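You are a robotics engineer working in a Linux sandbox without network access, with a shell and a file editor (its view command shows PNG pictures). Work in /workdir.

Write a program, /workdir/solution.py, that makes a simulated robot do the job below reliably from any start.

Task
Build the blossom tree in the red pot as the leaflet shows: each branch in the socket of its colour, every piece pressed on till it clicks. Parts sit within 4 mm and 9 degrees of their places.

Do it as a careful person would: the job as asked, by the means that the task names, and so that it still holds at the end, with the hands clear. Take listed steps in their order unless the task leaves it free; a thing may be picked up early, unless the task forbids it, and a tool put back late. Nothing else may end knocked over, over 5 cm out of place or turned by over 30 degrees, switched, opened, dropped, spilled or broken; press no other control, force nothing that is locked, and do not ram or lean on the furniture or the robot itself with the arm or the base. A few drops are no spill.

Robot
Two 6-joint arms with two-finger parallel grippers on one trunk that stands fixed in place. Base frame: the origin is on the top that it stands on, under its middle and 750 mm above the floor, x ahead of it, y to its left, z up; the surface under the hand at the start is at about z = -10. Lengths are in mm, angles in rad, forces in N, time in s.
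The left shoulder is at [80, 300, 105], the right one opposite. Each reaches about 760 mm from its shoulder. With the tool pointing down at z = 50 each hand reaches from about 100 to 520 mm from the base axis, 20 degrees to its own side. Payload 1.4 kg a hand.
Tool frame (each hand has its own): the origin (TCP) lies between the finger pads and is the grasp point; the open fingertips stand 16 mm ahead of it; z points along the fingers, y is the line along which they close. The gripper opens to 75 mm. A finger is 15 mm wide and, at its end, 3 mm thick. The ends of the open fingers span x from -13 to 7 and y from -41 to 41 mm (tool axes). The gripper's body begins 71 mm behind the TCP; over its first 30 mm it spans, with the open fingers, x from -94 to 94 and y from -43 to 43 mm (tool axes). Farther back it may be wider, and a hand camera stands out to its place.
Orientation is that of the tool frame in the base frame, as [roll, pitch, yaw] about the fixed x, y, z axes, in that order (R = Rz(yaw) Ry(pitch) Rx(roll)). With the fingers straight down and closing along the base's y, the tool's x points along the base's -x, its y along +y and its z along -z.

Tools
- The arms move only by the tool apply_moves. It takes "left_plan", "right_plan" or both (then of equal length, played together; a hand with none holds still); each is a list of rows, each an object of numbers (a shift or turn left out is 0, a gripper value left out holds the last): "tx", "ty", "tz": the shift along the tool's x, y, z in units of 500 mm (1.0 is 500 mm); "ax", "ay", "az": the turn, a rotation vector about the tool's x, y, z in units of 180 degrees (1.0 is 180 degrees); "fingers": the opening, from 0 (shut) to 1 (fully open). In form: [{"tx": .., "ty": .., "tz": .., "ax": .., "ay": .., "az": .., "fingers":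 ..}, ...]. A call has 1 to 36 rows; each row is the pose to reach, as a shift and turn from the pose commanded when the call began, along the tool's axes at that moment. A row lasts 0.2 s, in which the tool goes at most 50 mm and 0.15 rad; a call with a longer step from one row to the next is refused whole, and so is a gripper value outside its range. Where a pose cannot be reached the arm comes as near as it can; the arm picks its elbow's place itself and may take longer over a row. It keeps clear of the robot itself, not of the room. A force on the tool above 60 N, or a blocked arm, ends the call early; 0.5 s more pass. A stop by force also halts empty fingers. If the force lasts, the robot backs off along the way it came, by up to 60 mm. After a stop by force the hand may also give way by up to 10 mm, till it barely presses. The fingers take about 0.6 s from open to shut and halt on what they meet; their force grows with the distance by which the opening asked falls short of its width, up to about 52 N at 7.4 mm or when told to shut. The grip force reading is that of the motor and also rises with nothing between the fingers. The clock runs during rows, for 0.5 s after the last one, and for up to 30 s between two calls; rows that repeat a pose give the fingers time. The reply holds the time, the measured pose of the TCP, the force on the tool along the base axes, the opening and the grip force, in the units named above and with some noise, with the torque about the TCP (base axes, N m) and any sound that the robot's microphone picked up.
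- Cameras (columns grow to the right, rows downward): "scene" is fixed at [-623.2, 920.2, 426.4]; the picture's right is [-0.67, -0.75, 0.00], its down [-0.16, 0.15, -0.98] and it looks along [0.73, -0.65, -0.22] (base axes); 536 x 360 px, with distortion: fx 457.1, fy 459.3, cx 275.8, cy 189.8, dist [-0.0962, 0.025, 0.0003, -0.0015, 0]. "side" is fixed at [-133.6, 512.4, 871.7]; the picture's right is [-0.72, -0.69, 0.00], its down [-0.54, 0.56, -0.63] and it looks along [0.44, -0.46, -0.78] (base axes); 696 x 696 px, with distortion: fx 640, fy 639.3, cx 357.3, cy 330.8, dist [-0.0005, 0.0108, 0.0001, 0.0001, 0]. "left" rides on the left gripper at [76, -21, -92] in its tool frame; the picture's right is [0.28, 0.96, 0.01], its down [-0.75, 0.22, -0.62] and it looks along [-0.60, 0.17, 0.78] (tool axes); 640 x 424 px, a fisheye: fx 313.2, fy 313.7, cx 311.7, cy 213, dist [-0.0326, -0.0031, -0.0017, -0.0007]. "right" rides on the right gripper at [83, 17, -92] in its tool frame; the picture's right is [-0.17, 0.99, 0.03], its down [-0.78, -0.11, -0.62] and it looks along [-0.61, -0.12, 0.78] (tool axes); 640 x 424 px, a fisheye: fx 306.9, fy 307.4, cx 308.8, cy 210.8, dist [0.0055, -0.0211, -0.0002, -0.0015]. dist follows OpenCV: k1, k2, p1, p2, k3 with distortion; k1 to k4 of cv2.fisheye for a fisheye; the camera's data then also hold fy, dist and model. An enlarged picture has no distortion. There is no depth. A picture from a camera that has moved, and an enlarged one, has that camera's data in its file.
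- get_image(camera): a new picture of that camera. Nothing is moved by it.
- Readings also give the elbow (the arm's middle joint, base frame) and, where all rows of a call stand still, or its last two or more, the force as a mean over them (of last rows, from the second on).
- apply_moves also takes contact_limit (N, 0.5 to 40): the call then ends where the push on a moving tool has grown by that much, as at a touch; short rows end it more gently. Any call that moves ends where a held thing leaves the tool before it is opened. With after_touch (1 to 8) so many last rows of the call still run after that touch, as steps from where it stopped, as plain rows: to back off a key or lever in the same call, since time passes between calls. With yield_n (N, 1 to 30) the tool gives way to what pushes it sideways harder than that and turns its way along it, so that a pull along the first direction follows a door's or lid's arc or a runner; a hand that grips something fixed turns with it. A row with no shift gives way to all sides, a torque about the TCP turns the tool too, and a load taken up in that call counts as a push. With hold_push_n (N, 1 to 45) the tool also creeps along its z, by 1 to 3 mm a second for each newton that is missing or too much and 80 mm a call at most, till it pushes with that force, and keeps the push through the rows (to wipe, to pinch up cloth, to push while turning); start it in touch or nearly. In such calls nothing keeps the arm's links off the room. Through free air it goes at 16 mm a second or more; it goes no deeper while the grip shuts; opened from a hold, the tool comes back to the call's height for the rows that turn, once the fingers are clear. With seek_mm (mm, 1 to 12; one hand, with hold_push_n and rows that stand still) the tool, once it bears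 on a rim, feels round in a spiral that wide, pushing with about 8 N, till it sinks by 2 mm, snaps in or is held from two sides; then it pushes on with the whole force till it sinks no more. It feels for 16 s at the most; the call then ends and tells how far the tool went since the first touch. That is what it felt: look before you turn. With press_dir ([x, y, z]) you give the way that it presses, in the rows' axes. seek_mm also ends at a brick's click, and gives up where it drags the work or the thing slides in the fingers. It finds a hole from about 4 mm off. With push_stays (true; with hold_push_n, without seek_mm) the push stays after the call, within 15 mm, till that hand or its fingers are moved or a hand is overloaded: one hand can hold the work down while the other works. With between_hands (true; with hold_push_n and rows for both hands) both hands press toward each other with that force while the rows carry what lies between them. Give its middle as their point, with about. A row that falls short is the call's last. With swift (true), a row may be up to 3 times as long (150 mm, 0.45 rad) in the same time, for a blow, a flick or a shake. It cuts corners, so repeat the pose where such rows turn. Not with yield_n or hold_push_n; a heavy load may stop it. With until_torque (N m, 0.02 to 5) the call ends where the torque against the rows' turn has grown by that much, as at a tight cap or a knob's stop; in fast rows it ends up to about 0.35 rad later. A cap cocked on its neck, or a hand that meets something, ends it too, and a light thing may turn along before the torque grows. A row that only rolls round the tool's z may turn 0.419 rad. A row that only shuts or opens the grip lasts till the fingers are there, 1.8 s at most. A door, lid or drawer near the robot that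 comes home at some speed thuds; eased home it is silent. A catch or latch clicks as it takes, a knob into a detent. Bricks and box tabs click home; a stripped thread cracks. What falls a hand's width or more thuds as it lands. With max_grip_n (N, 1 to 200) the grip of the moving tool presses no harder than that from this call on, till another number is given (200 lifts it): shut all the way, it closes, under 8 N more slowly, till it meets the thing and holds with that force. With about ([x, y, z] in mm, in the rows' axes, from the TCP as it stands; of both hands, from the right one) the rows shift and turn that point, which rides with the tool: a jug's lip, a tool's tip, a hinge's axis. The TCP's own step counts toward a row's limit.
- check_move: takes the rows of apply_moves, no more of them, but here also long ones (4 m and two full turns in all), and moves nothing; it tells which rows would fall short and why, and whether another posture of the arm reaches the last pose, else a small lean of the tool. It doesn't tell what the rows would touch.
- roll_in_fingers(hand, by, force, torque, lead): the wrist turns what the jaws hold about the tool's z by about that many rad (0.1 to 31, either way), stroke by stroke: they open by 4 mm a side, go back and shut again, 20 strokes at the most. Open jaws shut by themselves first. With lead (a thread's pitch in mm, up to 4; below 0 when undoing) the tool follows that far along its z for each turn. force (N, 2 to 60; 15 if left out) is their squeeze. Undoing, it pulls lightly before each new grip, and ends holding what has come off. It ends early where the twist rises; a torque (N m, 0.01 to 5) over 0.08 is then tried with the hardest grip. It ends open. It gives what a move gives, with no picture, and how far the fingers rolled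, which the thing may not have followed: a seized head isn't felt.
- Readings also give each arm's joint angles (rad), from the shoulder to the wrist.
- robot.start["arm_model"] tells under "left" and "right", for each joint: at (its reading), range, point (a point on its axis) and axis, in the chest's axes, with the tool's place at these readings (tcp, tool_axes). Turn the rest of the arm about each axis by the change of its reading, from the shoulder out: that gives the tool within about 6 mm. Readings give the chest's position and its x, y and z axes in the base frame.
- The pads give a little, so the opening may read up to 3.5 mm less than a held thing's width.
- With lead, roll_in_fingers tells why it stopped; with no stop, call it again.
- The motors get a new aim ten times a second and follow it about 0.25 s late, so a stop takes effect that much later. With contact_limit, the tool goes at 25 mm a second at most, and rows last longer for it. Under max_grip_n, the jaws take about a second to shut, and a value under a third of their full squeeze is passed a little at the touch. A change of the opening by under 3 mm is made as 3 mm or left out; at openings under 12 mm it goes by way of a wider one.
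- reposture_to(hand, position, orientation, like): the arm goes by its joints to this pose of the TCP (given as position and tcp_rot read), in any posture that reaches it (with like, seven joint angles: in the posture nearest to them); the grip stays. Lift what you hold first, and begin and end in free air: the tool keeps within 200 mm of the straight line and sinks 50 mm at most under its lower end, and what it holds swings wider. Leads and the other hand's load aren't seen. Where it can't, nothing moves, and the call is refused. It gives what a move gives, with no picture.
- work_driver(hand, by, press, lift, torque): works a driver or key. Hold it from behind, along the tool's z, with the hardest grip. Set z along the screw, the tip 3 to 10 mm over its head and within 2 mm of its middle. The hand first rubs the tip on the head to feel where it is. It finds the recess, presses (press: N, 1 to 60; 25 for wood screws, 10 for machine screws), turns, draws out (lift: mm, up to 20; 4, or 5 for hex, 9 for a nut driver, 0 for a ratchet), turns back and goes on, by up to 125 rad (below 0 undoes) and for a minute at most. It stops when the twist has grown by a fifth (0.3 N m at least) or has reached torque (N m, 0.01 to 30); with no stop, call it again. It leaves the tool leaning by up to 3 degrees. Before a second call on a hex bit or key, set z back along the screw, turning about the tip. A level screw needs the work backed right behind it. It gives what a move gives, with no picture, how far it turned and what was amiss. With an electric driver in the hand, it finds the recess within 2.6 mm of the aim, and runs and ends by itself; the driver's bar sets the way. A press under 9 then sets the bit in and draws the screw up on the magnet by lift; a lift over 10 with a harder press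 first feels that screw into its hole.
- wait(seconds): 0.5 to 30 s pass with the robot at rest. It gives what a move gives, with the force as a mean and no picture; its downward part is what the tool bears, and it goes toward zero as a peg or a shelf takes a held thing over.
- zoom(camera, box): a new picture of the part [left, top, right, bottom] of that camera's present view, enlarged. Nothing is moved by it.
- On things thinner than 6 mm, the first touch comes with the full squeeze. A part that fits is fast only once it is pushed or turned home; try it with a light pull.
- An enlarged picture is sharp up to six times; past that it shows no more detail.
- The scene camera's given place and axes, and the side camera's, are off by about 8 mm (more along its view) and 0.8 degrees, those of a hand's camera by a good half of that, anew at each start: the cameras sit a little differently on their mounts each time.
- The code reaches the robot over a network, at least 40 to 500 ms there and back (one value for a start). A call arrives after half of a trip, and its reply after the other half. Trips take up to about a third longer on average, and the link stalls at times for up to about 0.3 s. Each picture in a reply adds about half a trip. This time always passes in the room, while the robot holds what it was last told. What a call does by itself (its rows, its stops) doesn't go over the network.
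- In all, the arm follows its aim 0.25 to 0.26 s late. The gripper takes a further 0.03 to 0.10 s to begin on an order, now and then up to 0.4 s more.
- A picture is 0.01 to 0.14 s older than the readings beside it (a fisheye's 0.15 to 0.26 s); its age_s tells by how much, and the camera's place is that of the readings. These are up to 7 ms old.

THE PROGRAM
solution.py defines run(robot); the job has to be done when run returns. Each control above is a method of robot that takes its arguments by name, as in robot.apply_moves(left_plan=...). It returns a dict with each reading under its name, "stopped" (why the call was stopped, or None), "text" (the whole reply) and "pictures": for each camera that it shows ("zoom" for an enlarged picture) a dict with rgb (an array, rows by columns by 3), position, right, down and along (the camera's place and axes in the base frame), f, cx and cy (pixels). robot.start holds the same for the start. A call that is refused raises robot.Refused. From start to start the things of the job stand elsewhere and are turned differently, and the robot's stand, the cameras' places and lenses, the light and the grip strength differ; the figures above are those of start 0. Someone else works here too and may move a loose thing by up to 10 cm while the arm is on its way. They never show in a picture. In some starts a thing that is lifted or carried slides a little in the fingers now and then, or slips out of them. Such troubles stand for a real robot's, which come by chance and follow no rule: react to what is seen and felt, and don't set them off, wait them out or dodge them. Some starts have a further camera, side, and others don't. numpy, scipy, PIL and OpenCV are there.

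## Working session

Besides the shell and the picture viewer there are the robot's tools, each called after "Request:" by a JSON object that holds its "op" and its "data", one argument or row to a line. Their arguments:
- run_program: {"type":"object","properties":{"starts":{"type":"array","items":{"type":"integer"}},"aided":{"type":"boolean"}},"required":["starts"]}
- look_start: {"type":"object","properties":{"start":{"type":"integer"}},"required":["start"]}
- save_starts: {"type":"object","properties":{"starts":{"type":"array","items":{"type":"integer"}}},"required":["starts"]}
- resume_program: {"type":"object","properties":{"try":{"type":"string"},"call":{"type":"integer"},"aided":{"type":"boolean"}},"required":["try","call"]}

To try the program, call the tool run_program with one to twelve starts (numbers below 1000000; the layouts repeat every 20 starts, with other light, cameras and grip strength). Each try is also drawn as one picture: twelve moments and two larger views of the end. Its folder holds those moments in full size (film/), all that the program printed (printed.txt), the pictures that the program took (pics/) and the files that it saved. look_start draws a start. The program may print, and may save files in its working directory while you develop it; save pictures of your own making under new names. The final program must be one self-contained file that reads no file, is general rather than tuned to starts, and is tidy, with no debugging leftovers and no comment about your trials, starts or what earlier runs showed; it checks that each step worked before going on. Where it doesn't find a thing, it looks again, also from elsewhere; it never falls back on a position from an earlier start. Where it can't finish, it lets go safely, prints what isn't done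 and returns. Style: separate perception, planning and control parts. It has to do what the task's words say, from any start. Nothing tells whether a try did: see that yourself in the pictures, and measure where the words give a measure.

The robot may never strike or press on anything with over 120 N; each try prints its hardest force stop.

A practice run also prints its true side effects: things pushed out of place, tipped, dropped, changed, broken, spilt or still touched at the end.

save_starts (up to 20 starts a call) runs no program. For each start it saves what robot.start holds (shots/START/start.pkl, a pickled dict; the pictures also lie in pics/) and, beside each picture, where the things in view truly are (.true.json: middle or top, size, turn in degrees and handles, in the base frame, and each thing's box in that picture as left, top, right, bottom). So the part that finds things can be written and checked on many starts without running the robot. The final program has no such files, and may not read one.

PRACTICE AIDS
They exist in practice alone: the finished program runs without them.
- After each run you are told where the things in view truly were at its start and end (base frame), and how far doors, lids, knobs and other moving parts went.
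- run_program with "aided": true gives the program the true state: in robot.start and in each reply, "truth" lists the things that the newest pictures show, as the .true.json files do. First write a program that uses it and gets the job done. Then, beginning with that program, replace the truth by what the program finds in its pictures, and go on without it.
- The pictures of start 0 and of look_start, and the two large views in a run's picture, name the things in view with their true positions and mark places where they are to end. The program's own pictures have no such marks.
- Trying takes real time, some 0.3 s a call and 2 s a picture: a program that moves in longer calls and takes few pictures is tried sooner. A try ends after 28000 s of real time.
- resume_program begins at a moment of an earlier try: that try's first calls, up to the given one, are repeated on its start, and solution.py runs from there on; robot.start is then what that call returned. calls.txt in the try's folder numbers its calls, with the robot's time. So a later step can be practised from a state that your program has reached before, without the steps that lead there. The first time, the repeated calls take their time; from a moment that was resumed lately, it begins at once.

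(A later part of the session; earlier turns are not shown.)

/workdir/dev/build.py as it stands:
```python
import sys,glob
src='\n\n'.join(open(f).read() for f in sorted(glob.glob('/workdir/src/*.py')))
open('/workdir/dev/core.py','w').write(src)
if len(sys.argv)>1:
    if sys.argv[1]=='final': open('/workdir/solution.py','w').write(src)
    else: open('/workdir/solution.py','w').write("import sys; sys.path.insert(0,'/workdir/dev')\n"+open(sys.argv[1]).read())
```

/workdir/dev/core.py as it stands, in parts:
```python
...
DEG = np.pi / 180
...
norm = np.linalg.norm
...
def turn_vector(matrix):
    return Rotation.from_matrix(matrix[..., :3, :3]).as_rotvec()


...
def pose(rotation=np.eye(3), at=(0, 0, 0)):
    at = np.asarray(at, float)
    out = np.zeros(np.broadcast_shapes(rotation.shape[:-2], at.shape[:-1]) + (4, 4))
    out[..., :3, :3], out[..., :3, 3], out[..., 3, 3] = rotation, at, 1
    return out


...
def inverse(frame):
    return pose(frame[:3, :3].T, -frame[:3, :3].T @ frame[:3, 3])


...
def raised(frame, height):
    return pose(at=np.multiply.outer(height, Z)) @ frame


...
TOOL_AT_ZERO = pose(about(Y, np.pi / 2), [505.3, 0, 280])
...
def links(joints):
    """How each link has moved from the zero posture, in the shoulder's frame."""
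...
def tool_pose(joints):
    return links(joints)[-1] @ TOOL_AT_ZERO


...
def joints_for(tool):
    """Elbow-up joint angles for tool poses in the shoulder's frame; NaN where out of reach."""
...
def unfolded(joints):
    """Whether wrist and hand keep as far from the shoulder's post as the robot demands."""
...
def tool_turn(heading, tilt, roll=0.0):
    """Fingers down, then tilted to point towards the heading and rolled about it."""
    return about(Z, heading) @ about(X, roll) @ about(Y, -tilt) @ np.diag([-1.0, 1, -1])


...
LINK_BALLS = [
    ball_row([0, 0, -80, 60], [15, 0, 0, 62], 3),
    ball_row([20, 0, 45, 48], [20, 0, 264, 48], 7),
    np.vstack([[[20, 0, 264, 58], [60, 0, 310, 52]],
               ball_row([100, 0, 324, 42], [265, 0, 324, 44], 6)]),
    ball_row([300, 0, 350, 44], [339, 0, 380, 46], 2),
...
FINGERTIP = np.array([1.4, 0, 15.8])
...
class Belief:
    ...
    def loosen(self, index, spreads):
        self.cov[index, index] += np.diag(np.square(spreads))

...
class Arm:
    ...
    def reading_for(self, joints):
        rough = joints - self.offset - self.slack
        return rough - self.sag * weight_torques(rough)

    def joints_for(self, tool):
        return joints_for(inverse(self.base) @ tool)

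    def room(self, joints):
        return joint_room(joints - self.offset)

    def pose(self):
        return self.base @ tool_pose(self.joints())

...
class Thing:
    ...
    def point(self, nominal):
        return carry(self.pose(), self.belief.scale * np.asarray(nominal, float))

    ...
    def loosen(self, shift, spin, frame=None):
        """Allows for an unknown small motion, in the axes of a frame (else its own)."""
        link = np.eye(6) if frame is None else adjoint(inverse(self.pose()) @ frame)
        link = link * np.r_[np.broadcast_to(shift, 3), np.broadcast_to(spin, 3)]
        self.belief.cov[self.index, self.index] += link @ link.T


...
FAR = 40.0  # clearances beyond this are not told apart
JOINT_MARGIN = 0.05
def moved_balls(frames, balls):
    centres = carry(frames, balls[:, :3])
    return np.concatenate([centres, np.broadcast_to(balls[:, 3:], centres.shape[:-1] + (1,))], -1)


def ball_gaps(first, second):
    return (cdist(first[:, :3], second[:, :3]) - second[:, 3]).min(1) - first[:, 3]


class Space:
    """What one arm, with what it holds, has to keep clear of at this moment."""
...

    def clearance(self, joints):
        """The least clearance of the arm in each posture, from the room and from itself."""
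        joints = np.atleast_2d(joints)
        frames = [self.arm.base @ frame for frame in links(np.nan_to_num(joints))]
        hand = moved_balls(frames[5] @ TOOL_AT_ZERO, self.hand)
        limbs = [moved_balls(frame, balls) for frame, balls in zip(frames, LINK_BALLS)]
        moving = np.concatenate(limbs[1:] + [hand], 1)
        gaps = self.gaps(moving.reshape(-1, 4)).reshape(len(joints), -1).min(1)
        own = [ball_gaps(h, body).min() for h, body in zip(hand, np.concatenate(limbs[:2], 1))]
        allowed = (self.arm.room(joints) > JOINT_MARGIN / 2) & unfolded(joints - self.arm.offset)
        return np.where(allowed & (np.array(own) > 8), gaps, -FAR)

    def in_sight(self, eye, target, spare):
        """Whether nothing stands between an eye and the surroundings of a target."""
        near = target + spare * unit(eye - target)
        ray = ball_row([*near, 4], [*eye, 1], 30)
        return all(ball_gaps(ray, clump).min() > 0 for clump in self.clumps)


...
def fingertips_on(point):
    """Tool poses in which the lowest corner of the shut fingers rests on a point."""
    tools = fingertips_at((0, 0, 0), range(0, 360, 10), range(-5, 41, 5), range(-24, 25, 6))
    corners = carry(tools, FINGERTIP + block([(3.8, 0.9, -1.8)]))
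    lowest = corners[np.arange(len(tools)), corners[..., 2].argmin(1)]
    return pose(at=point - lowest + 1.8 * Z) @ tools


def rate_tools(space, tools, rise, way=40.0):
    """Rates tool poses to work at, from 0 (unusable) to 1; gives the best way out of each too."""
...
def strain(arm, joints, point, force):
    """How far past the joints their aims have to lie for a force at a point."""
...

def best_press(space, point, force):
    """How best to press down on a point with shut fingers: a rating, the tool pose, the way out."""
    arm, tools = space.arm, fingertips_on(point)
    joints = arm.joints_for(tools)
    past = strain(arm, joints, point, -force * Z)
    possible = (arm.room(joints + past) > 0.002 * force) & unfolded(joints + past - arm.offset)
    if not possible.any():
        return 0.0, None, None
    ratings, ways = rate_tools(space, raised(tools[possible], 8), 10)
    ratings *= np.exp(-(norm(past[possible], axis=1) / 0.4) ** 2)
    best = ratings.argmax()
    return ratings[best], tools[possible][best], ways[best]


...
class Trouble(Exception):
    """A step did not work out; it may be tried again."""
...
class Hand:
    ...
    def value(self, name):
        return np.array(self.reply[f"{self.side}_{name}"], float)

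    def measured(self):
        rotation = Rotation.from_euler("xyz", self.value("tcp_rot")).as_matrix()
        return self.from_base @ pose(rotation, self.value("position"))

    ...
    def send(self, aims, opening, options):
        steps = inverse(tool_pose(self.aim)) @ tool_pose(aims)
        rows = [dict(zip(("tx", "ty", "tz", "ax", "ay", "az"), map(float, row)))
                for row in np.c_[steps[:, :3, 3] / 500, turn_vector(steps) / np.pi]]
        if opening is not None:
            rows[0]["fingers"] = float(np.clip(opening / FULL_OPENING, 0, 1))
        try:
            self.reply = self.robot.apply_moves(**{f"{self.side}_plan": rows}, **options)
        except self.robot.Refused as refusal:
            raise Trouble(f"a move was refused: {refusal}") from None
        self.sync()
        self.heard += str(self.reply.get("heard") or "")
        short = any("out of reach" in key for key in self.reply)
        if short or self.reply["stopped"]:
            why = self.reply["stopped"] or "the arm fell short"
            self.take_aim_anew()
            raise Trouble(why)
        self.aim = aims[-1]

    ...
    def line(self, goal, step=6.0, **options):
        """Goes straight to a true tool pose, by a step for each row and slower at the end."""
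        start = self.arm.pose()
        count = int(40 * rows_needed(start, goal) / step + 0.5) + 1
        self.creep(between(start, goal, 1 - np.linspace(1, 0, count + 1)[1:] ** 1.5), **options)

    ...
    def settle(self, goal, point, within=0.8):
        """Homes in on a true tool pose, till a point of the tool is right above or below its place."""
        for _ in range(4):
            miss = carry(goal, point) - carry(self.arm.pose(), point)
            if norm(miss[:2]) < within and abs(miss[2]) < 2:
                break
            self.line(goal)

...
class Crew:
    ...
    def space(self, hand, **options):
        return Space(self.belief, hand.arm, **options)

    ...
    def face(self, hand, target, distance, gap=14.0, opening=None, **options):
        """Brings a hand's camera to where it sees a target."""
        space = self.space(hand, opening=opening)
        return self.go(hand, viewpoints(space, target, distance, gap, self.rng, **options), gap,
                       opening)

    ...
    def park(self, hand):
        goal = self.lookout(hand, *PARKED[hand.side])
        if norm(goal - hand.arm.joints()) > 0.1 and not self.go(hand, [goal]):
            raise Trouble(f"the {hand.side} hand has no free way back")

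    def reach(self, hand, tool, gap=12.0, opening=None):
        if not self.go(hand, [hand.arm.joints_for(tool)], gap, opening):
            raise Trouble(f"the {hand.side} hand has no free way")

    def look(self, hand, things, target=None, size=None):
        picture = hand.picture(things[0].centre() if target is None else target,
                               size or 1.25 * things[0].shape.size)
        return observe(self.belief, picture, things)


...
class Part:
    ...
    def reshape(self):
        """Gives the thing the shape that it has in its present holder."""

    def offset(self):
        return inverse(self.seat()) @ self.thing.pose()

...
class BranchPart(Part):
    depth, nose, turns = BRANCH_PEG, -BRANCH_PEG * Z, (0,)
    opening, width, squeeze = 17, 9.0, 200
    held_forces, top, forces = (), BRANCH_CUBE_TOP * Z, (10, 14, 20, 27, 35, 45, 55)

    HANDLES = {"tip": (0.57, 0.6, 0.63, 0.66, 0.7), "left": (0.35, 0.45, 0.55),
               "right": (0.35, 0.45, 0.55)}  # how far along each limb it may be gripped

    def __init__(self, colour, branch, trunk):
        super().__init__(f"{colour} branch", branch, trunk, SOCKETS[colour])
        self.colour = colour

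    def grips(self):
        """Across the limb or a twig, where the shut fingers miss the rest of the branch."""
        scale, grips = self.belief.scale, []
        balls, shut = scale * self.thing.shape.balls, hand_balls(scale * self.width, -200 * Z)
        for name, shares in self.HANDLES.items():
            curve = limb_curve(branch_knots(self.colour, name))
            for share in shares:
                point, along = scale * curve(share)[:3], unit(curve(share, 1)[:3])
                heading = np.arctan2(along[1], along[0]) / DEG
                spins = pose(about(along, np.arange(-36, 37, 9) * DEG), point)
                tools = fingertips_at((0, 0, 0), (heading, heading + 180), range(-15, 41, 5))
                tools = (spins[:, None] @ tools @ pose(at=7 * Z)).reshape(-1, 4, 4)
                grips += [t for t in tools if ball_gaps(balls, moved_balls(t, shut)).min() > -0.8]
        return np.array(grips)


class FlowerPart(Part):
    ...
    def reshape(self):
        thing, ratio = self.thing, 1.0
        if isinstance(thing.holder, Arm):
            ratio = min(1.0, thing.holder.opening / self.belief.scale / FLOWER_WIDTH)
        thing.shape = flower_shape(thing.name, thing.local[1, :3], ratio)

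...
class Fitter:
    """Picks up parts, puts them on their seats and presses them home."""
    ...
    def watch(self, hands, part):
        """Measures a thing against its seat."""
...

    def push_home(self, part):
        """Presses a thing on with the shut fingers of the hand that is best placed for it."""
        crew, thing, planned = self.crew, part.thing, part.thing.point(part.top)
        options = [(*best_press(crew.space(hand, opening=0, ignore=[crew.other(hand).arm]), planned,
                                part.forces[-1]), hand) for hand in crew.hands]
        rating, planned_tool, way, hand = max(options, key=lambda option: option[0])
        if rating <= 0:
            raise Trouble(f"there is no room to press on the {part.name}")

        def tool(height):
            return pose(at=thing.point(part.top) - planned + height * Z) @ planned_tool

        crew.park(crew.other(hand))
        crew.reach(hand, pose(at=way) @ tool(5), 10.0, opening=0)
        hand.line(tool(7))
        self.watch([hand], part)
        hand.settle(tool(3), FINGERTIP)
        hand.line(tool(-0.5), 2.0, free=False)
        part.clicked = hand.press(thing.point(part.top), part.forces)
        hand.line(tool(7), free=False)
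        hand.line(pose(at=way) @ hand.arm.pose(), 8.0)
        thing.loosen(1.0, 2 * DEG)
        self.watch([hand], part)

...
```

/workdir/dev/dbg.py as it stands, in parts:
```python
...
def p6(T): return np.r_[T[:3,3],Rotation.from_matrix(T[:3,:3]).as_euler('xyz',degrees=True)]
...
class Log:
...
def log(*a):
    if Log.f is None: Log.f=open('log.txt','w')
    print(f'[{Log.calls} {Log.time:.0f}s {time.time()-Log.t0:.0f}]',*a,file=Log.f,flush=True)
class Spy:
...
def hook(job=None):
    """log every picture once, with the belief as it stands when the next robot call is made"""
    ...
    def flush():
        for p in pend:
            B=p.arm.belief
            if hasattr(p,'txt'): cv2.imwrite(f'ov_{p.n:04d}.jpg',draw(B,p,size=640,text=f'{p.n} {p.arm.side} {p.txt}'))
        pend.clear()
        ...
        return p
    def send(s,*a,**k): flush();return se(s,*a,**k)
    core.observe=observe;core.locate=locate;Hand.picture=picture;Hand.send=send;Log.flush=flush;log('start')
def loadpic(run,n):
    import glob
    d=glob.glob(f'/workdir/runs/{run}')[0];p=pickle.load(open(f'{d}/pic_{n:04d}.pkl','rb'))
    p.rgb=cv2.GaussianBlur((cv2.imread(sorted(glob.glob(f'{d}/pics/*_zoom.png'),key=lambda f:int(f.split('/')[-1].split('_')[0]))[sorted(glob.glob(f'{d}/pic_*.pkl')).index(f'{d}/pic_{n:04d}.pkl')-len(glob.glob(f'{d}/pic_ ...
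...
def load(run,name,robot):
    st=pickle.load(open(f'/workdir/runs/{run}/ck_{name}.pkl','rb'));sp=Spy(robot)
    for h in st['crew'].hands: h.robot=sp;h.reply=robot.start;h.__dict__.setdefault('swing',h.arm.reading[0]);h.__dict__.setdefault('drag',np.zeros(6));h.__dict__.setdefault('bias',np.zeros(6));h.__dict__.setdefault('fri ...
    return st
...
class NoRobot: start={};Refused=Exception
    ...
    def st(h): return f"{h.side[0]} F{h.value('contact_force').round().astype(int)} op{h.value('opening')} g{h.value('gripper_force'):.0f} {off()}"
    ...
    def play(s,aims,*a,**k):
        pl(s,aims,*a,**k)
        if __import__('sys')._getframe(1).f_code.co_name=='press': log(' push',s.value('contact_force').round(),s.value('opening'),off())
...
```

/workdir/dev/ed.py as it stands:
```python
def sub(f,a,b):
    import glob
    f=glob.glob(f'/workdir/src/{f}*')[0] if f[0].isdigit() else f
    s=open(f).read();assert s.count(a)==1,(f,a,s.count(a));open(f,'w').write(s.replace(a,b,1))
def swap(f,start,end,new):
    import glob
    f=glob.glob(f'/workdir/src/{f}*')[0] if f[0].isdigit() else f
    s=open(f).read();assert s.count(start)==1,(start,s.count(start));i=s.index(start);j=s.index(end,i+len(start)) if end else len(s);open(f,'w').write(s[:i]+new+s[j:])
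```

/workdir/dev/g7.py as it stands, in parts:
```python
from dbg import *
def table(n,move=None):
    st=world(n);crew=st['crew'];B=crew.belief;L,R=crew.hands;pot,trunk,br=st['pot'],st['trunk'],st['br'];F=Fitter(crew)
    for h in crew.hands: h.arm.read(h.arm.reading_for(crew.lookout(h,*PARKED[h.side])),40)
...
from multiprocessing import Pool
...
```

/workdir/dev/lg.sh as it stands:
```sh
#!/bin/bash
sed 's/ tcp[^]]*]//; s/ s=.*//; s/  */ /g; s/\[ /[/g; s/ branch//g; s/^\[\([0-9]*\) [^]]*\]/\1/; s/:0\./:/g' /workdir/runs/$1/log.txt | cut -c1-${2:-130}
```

```bash
cd /workdir/dev; cat > q.py <<'EOF'
from ed import *
swap('40','    def clearance(','    def in_sight(','''    def body(self, joints):
        """The balls of each link and of the hand, in each posture."""
        frames = [self.arm.base @ frame for frame in links(np.nan_to_num(joints))]
        frames[5] = frames[5] @ TOOL_AT_ZERO
        return [moved_balls(frame, balls) for frame, balls in zip(frames, LINK_BALLS + [self.hand])]

    def allowed(self, joints, gap=8.0):
        """Whether each posture keeps to the joints' limits and clear of the arm itself."""
        foot, upper, *_, hand = self.body(joints)
        own = [ball_gaps(b, h).min() for h, b in zip(hand, np.concatenate([foot, upper], 1))]
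        return ((self.arm.room(joints) > JOINT_MARGIN / 2) & unfolded(joints - self.arm.offset)
                & (np.array(own) > gap))

    def clearance(self, joints):
        """The least clearance of the arm in each posture."""
        joints = np.atleast_2d(joints)
        moving = np.concatenate(self.body(joints)[1:], 1)
        gaps = self.gaps(moving.reshape(-1, 4)).reshape(len(joints), -1).min(1)
        return np.where(self.allowed(joints), gaps, -FAR)

''')
sub('40','''(arm.room(joints + past) > 0.002 * force) & unfolded(joints + past - arm.offset)''','''(arm.room(joints + past) > 0.002 * force) & space.allowed(joints + past, 0.0)''')
EOF
python3 q.py; python3 build.py; cat > q.py <<'EOF'
from dbg import *
p=loadpic('034_start0',38);B=p.arm.belief;L=B.arms[0];pn=np.array([0,.09,.14,.24,-.21,-.07])/35;sp=Space(B,L,opening=0)
def own(q):
    f,u,*_,h=sp.body(q[None]);return ball_gaps(f[0],h[0]).min().round(),ball_gaps(u[0],h[0]).min().round()
print(L.offset/DEG)
for f in (0,30,33,45): print(f,own(L.reading+f*pn),own(L.joints()+f*pn))
for x,y,z in ((227,150,-60),(207,150,-20),(203,150,20),(178,150,60),(77,150,100),(178,80,-60),(101,80,-20),(166,460,-60)):
    print(x,y,z,own(joints_for(pose(tool_turn(np.arctan2(y-300,x-60),0),(x-60,y-300,z-105))@pose(at=(44,0,0)))))
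EOF
python3 q.py; OMP_NUM_THREADS=1 python3 g7.py
```

```text
[ 0.42  0.77 -1.01  3.42  0.84  5.81]
0 (np.float64(54.0), np.float64(67.0)) (np.float64(58.0), np.float64(68.0))
30 (np.float64(-5.0), np.float64(7.0)) (np.float64(3.0), np.float64(11.0))
33 (np.float64(-10.0), np.float64(1.0)) (np.float64(-1.0), np.float64(5.0))
45 (np.float64(-26.0), np.float64(-22.0)) (np.float64(-14.0), np.float64(-15.0))
227 150 -60 (np.float64(17.0), np.float64(67.0))
207 150 -20 (np.float64(-4.0), np.float64(32.0))
203 150 20 (np.float64(-10.0), np.float64(11.0))
178 150 60 (np.float64(-5.0), np.float64(-5.0))
77 150 100 (np.float64(14.0), np.float64(-16.0))
178 80 -60 (np.float64(41.0), np.float64(79.0))
101 80 -20 (np.float64(8.0), np.float64(40.0))
166 460 -60 (np.float64(-13.0), np.float64(54.0))
20 |b 19/9 0.24 120 |r 41/23 0.19 82 |g 74/22 0.11 56 |w 73/36 0.12 63 10s
21 |b 20/21 0.24 143 |r 39/28 0.19 95 |g 64/33 0.14 80 |w 62/47 0.15 86 8s
22 |b 19/5 0.29 101 |r 41/21 0.19 78 |g 76/17 0.11 52 |w 75/32 0.11 57 8s
23 |b 21/13 0.24 126 |r 38/25 0.19 95 |g 67/19 0.12 74 |w 66/33 0.13 79 7s
24 |b 20/12 0.27 133 |r 40/27 0.19 84 |g 70/42 0.12 61 |w 69/52 0.13 68 10s
25 |b 25/0 0.23 106 |r 23/14 0.17 108 |g 70/48 0.12 68 |w 70/61 0.12 62 9s
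26 |b 26/26 0.27 128 |r 36/34 0.19 99 |g 61/45 0.14 81 |w 61/57 0.15 87 10s
27 |b 22/28 0.26 118 |r 39/32 0.19 95 |g 57/45 0.15 83 |w 56/57 0.16 93 10s
28 |b 19/5 0.25 97 |r 40/21 0.19 82 |g 76/16 0.11 51 |w 76/34 0.11 56 8s
29 |b 19/4 0.27 129 |r 41/25 0.19 87 |g 74/22 0.11 58 |w 73/37 0.12 64 8s
30 |b 23/22 0.24 127 |r 40/24 0.19 91 |g 63/22 0.13 76 |w 61/35 0.14 83 9s
31 |b 18/1 0.25 91 |r 44/21 0.19 71 |g 69/14 0.12 62 |w 71/34 0.12 67 7s
32 |b 20/2 0.28 105 |r 44/23 0.19 74 |g 76/21 0.11 50 |w 76/35 0.11 57 9s
33 |b 21/26 0.25 140 |r 40/27 0.19 84 |g 69/37 0.12 73 |w 68/54 0.13 69 11s
34 |b 20/9 0.24 123 |r 41/25 0.19 84 |g 70/30 0.12 59 |w 70/44 0.13 65 8s
35 |b 19/1 0.29 96 |r 45/20 0.19 74 |g 73/13 0.12 61 |w 74/27 0.11 54 8s
36 |b 21/4 0.22 109 |r 43/23 0.19 81 |g 71/14 0.12 66 |w 71/29 0.11 58 8s
37 |b 20/1 0.26 86 |r 41/17 0.24 67 |g 75/13 0.11 47 |w 76/28 0.11 52 8s
38 |b 20/1 0.25 100 |r 40/18 0.19 84 |g 74/18 0.11 53 |w 74/34 0.11 58 8s
39 |b 19/29 0.26 122 |r 37/28 0.19 99 |g 66/46 0.14 83 |w 63/57 0.15 91 12s
```

```bash
cd /workdir/dev; cat > q.py <<'EOF'
from ed import *
swap('40','def best_press(',None,'''def ways_to_press(space, point, force):
    """Ways to press down on a point with shut fingers, each with its rating, the tool pose, the
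    way out and the joint aims at full force."""
    arm, tools = space.arm, fingertips_on(point)
    joints = arm.joints_for(tools)
    past = strain(arm, joints, point, -force * Z)
    possible = (arm.room(joints + past) > 0.002 * force) & space.allowed(joints + past)
    ratings, ways = rate_tools(space, raised(tools[possible], 8), 10)
    ratings *= np.exp(-(norm(past[possible], axis=1) / 0.4) ** 2)
    options = zip(ratings, tools[possible], ways, (joints + past)[possible])
    return [option for option in options if option[0] > 0]
''')
sub('40','def allowed(self, joints, gap=8.0):','def allowed(self, joints):')
sub('40','(np.array(own) > gap))','(np.array(own) > 8))')
swap('50','    def send(','        if opening is not None:','''    def rows(self, aims):
        steps = inverse(tool_pose(self.aim)) @ tool_pose(aims)
        return [dict(zip(("tx", "ty", "tz", "ax", "ay", "az"), map(float, row)))
                for row in np.c_[steps[:, :3, 3] / 500, turn_vector(steps) / np.pi]]

    def can_aim_at(self, joints):
        rows = self.rows(np.linspace(self.aim, self.arm.reading_for(joints), 4)[1:])
        return "row 3" not in self.robot.check_move(**{f"{self.side}_plan": rows})["text"]

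    def send(self, aims, opening, options):
        rows = self.rows(aims)
''')
swap('70','        options = [(*best_press(','        def tool(height):','''        hand, planned_tool, way = self.plan_press(crew.hands, [planned], part.forces[-1])

''')
sub('70','    def push_home(','''    def plan_press(self, hands, points, force):
        """The hand, the tool pose and the way out that are best for pressing on one of some points."""
        idle = [hand.arm for hand in hands]
        options = [(hand, *option) for hand in hands for point in points for option
                   in ways_to_press(self.crew.space(hand, opening=0, ignore=idle), point, force)]
        for hand, _, tool, way, aims in sorted(options, key=lambda option: -option[1])[:30]:
            if hand.can_aim_at(aims):
                return hand, tool, way
        raise Trouble("there is no room to press")

    def push_home(''')
sub('70','(10, 14, 20, 27, 35, 45, 55)','(12, 18, 24, 30, 36, 42, 48)')
EOF
python3 q.py; cat > e5.py <<'EOF'
from dbg import *
def run(robot):
    hook();st=load('034_start0','in',robot);crew=st['crew'];B=crew.belief;L,R=crew.hands;pot,trunk,br=st['pot'],st['trunk'],st['br'];s=B.scale
    F=Fitter(crew)
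    part=BranchPart('blue',br['blue'],trunk)
    th=part.thing;pt=th.point(part.top);crew.park(R);_,T,way=F.plan_press([L],[pt],48)
    tool=lambda h:pose(at=th.point(part.top)-pt+h*Z)@T
    crew.reach(L,pose(at=way)@tool(5),10.,opening=0);L.line(tool(7));F.watch([L],part)
    log(crew.face(R,pt-12*Z,(140,260),spare=50,cost=lambda j,d:abs(d[:,2])+abs(d@th.pose()[:3,0])))
    F.watch([R],part);L.settle(tool(3),FINGERTIP);L.line(tool(-.5),2.,free=False);pt2=th.point(part.top)
    rest=L.aim;pn=strain(L.arm,L.arm.joints(),pt2,-Z);z0=L.arm.pose()[:3,3];log('pn',pn*35);last=0
    try:
      for f in (2,6,10,14,18,22,26,30,34,38,42,46,50,55):
        L.play(rest+np.outer([(last+f)/2,f,f,f,f],pn));last=f
        th.loosen(.7,1.5*DEG);pot.loosen(.3,.2*DEG);sh_=crew.look(R,[th,trunk],pt2,110)
        log('F',f,L.value('contact_force'),L.arm.pose()[:3,3]-z0,p6(part.offset()).round(1),abs(L.aim-L.arm.reading).max().round(2),norm((tool_pose(L.aim)-L.measured())[:3,3]).round())
      L.play(rest+np.outer(np.linspace(last,0,8),pn))
    except Trouble as t: log(t)
    L.line(tool(7));L.line(pose(at=way)@L.arm.pose());Log.flush()
EOF
python3 build.py e5.py; tail -3 ../runs/034_start0/calls.txt | cut -c1-100; grep -n "" ../runs/034_start0/calls.txt | sed -n '1p;129,131p' | cut -c1-100
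```

```text
183 318.5 s reposture_to
184 319.9 s apply_moves
185 322.5 s apply_moves
1:1 0.2 s get_image
129:129 222.3 s zoom
130:130 228.1 s apply_moves
131:131 231.3 s apply_moves
```

Request:
{"op": "resume_program", "data": {
  "try": "034_start0",
  "call": 158,
  "aided": true
}}

```text
start 0: the program ran to its end; ended at 342 s after 40 calls; force stops 0; side effects: the hand isn't clear of bt trunk; picture: runs/036_start0/film.png
truly, at the start (base frame, mm): tree trunk middle [414.0, 143.0, 73.0], turned -88.0 degrees; red banded branch middle [276.0, 419.0, 30.0], turned -60.0 degrees; blue banded branch middle [373.0, 289.0, 30.0], turned 67.0 degrees; white banded branch middle [369.0, 429.0, 30.0], turned -136.0 degrees; green banded branch middle [280.0, 294.0, 30.0], turned 140.0 degrees; yellow blossom middle [305.0, -120.0, 11.0], turned -82.0 degrees; yellow blossom middle [405.0, -253.0, 11.0], turned -94.0 degrees; yellow blossom middle [298.0, -240.0, 11.0], turned -99.0 degrees; yellow blossom middle [371.0, -357.0, 11.0], turned -71.0 degrees; green leaf sprig middle [280.0, -304.0, 11.0], turned -97.0 degrees; yellow blossom middle [414.0, -118.0, 11.0], turned -102.0 degrees; yellow blossom middle [305.0, -185.0, 11.0], turned -88.0 degrees; green leaf sprig middle [330.0, -307.0, 11.0], turned -79.0 degrees; yellow blossom middle [342.0, -247.0, 11.0], turned -94.0 degrees; yellow blossom middle [426.0, -294.0, 11.0], turned -78.0 degrees; green leaf sprig middle [352.0, -183.0, 11.0], turned -91.0 degrees
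truly, at the end (base frame, mm): tree trunk middle [287.0, 131.0, 94.0], turned -80.0 degrees; red banded branch middle [276.0, 419.0, 30.0], turned -60.0 degrees; blue banded branch middle [238.0, 193.0, 102.0], turned -80.0 degrees; white banded branch middle [369.0, 429.0, 30.0], turned -136.0 degrees; green banded branch middle [280.0, 294.0, 30.0], turned 140.0 degrees; yellow blossom middle [305.0, -120.0, 11.0], turned -82.0 degrees; yellow blossom middle [405.0, -253.0, 11.0], turned -94.0 degrees; yellow blossom middle [298.0, -240.0, 11.0], turned -99.0 degrees; yellow blossom middle [371.0, -357.0, 11.0], turned -71.0 degrees; green leaf sprig middle [280.0, -304.0, 11.0], turned -97.0 degrees; yellow blossom middle [414.0, -118.0, 11.0], turned -102.0 degrees; yellow blossom middle [305.0, -185.0, 11.0], turned -88.0 degrees; green leaf sprig middle [330.0, -307.0, 11.0], turned -79.0 degrees; yellow blossom middle [342.0, -247.0, 11.0], turned -94.0 degrees; yellow blossom middle [426.0, -294.0, 11.0], turned -78.0 degrees; green leaf sprig middle [352.0, -183.0, 11.0], turned -91.0 degrees
```

```bash
cd /workdir/dev; ./lg.sh 036_start0 130 | grep -v " see "; ./lg.sh 036_start0 | grep see | sed -n '2p;9p'; rm -f ../view/a.png; python3 m.py a 3 530 $(ls ../runs/036_start0/ov_*.jpg | sed -n '3p;9p;14p')
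```

```text
0 start
6 True
9 pn [-0. 0.09 0.13 0.15 0.24 0.07]
11 F 2 [-0.1 0.4 3.1] [-0.3 -0.21 -0.87] [0.2 -0.2 1.7 0.1 -0.2 1.1] 0.02 9.0
13 F 6 [0.8 0.5 7.1] [-0.16 0.42 -1.61] [0.2 -0.1 1.6 0. -0.2 1.2] 0.04 21.0
15 F 10 [0.4 0.3 9.4] [-0.67 0.74 -2.34] [0.2 -0. 1.6 0.1 -0.2 1.1] 0.06 32.0
17 F 14 [-0.8 1.3 13.1] [-1.18 0.6 -3.21] [0.2 0.1 1.6 0. -0.4 1.2] 0.08 44.0
19 F 18 [0.4 0. 17.2] [-1.94 1.29 -4.95] [0.2 0.2 1.5 0.1 -0.2 1.2] 0.11 54.0
21 F 22 [0.7 0.1 18.6] [-2.43 1.87 -6.49] [0.3 0.2 1.5 0. -0.1 1.1] 0.14 64.0
23 F 26 [-0.7 -0.1 21.7] [-4.62 2.78 -8.57] [0.4 0.3 1.5 0.2 -0.2 1.1] 0.16 73.0
25 F 30 [-1.2 -0.4 26.6] [-4.67 3.35 -9.33] [0.5 0.3 1.5 0.2 -0.1 1.1] 0.19 84.0
27 F 34 [-1. 0.2 28.6] [-4.73 3.86 -9.78] [0.6 0.3 1.4 0.2 -0.3 1.2] 0.21 95.0
29 F 38 [-0.1 0.4 32.3] [-5. 4.14 -10.24] [0.6 0.3 1.4 0.1 -0.2 1.2] 0.24 106.0
30 REPLY {'heard': 'snap'}
31 F 42 [1.4 0.6 35.7] [-4.97 4.69 -11.55] [0.4 0.2 0.5 0.2 -0.2 1.1] 0.26 116.0
33 F 46 [0.2 -2.1 38.8] [-5.04 4.99 -12.22] [0.4 0.2 0.4 0.2 -0.2 1.1] 0.29 127.0
35 F 50 [-1.8 -0.6 41.2] [-5.16 5.36 -12.89] [0.4 0.2 0.4 0.2 -0.2 1.1] 0.32 137.0
37 F 55 [-1.2 0.5 47.4] [-5.67 5.86 -13.54] [0.4 0.2 0.4 0.2 -0.3 1.1] 0.35 150.0
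7 see 7 right blue:82 pot:63 trunk:76 
23 see 23 right blue:84 trunk:68 
```

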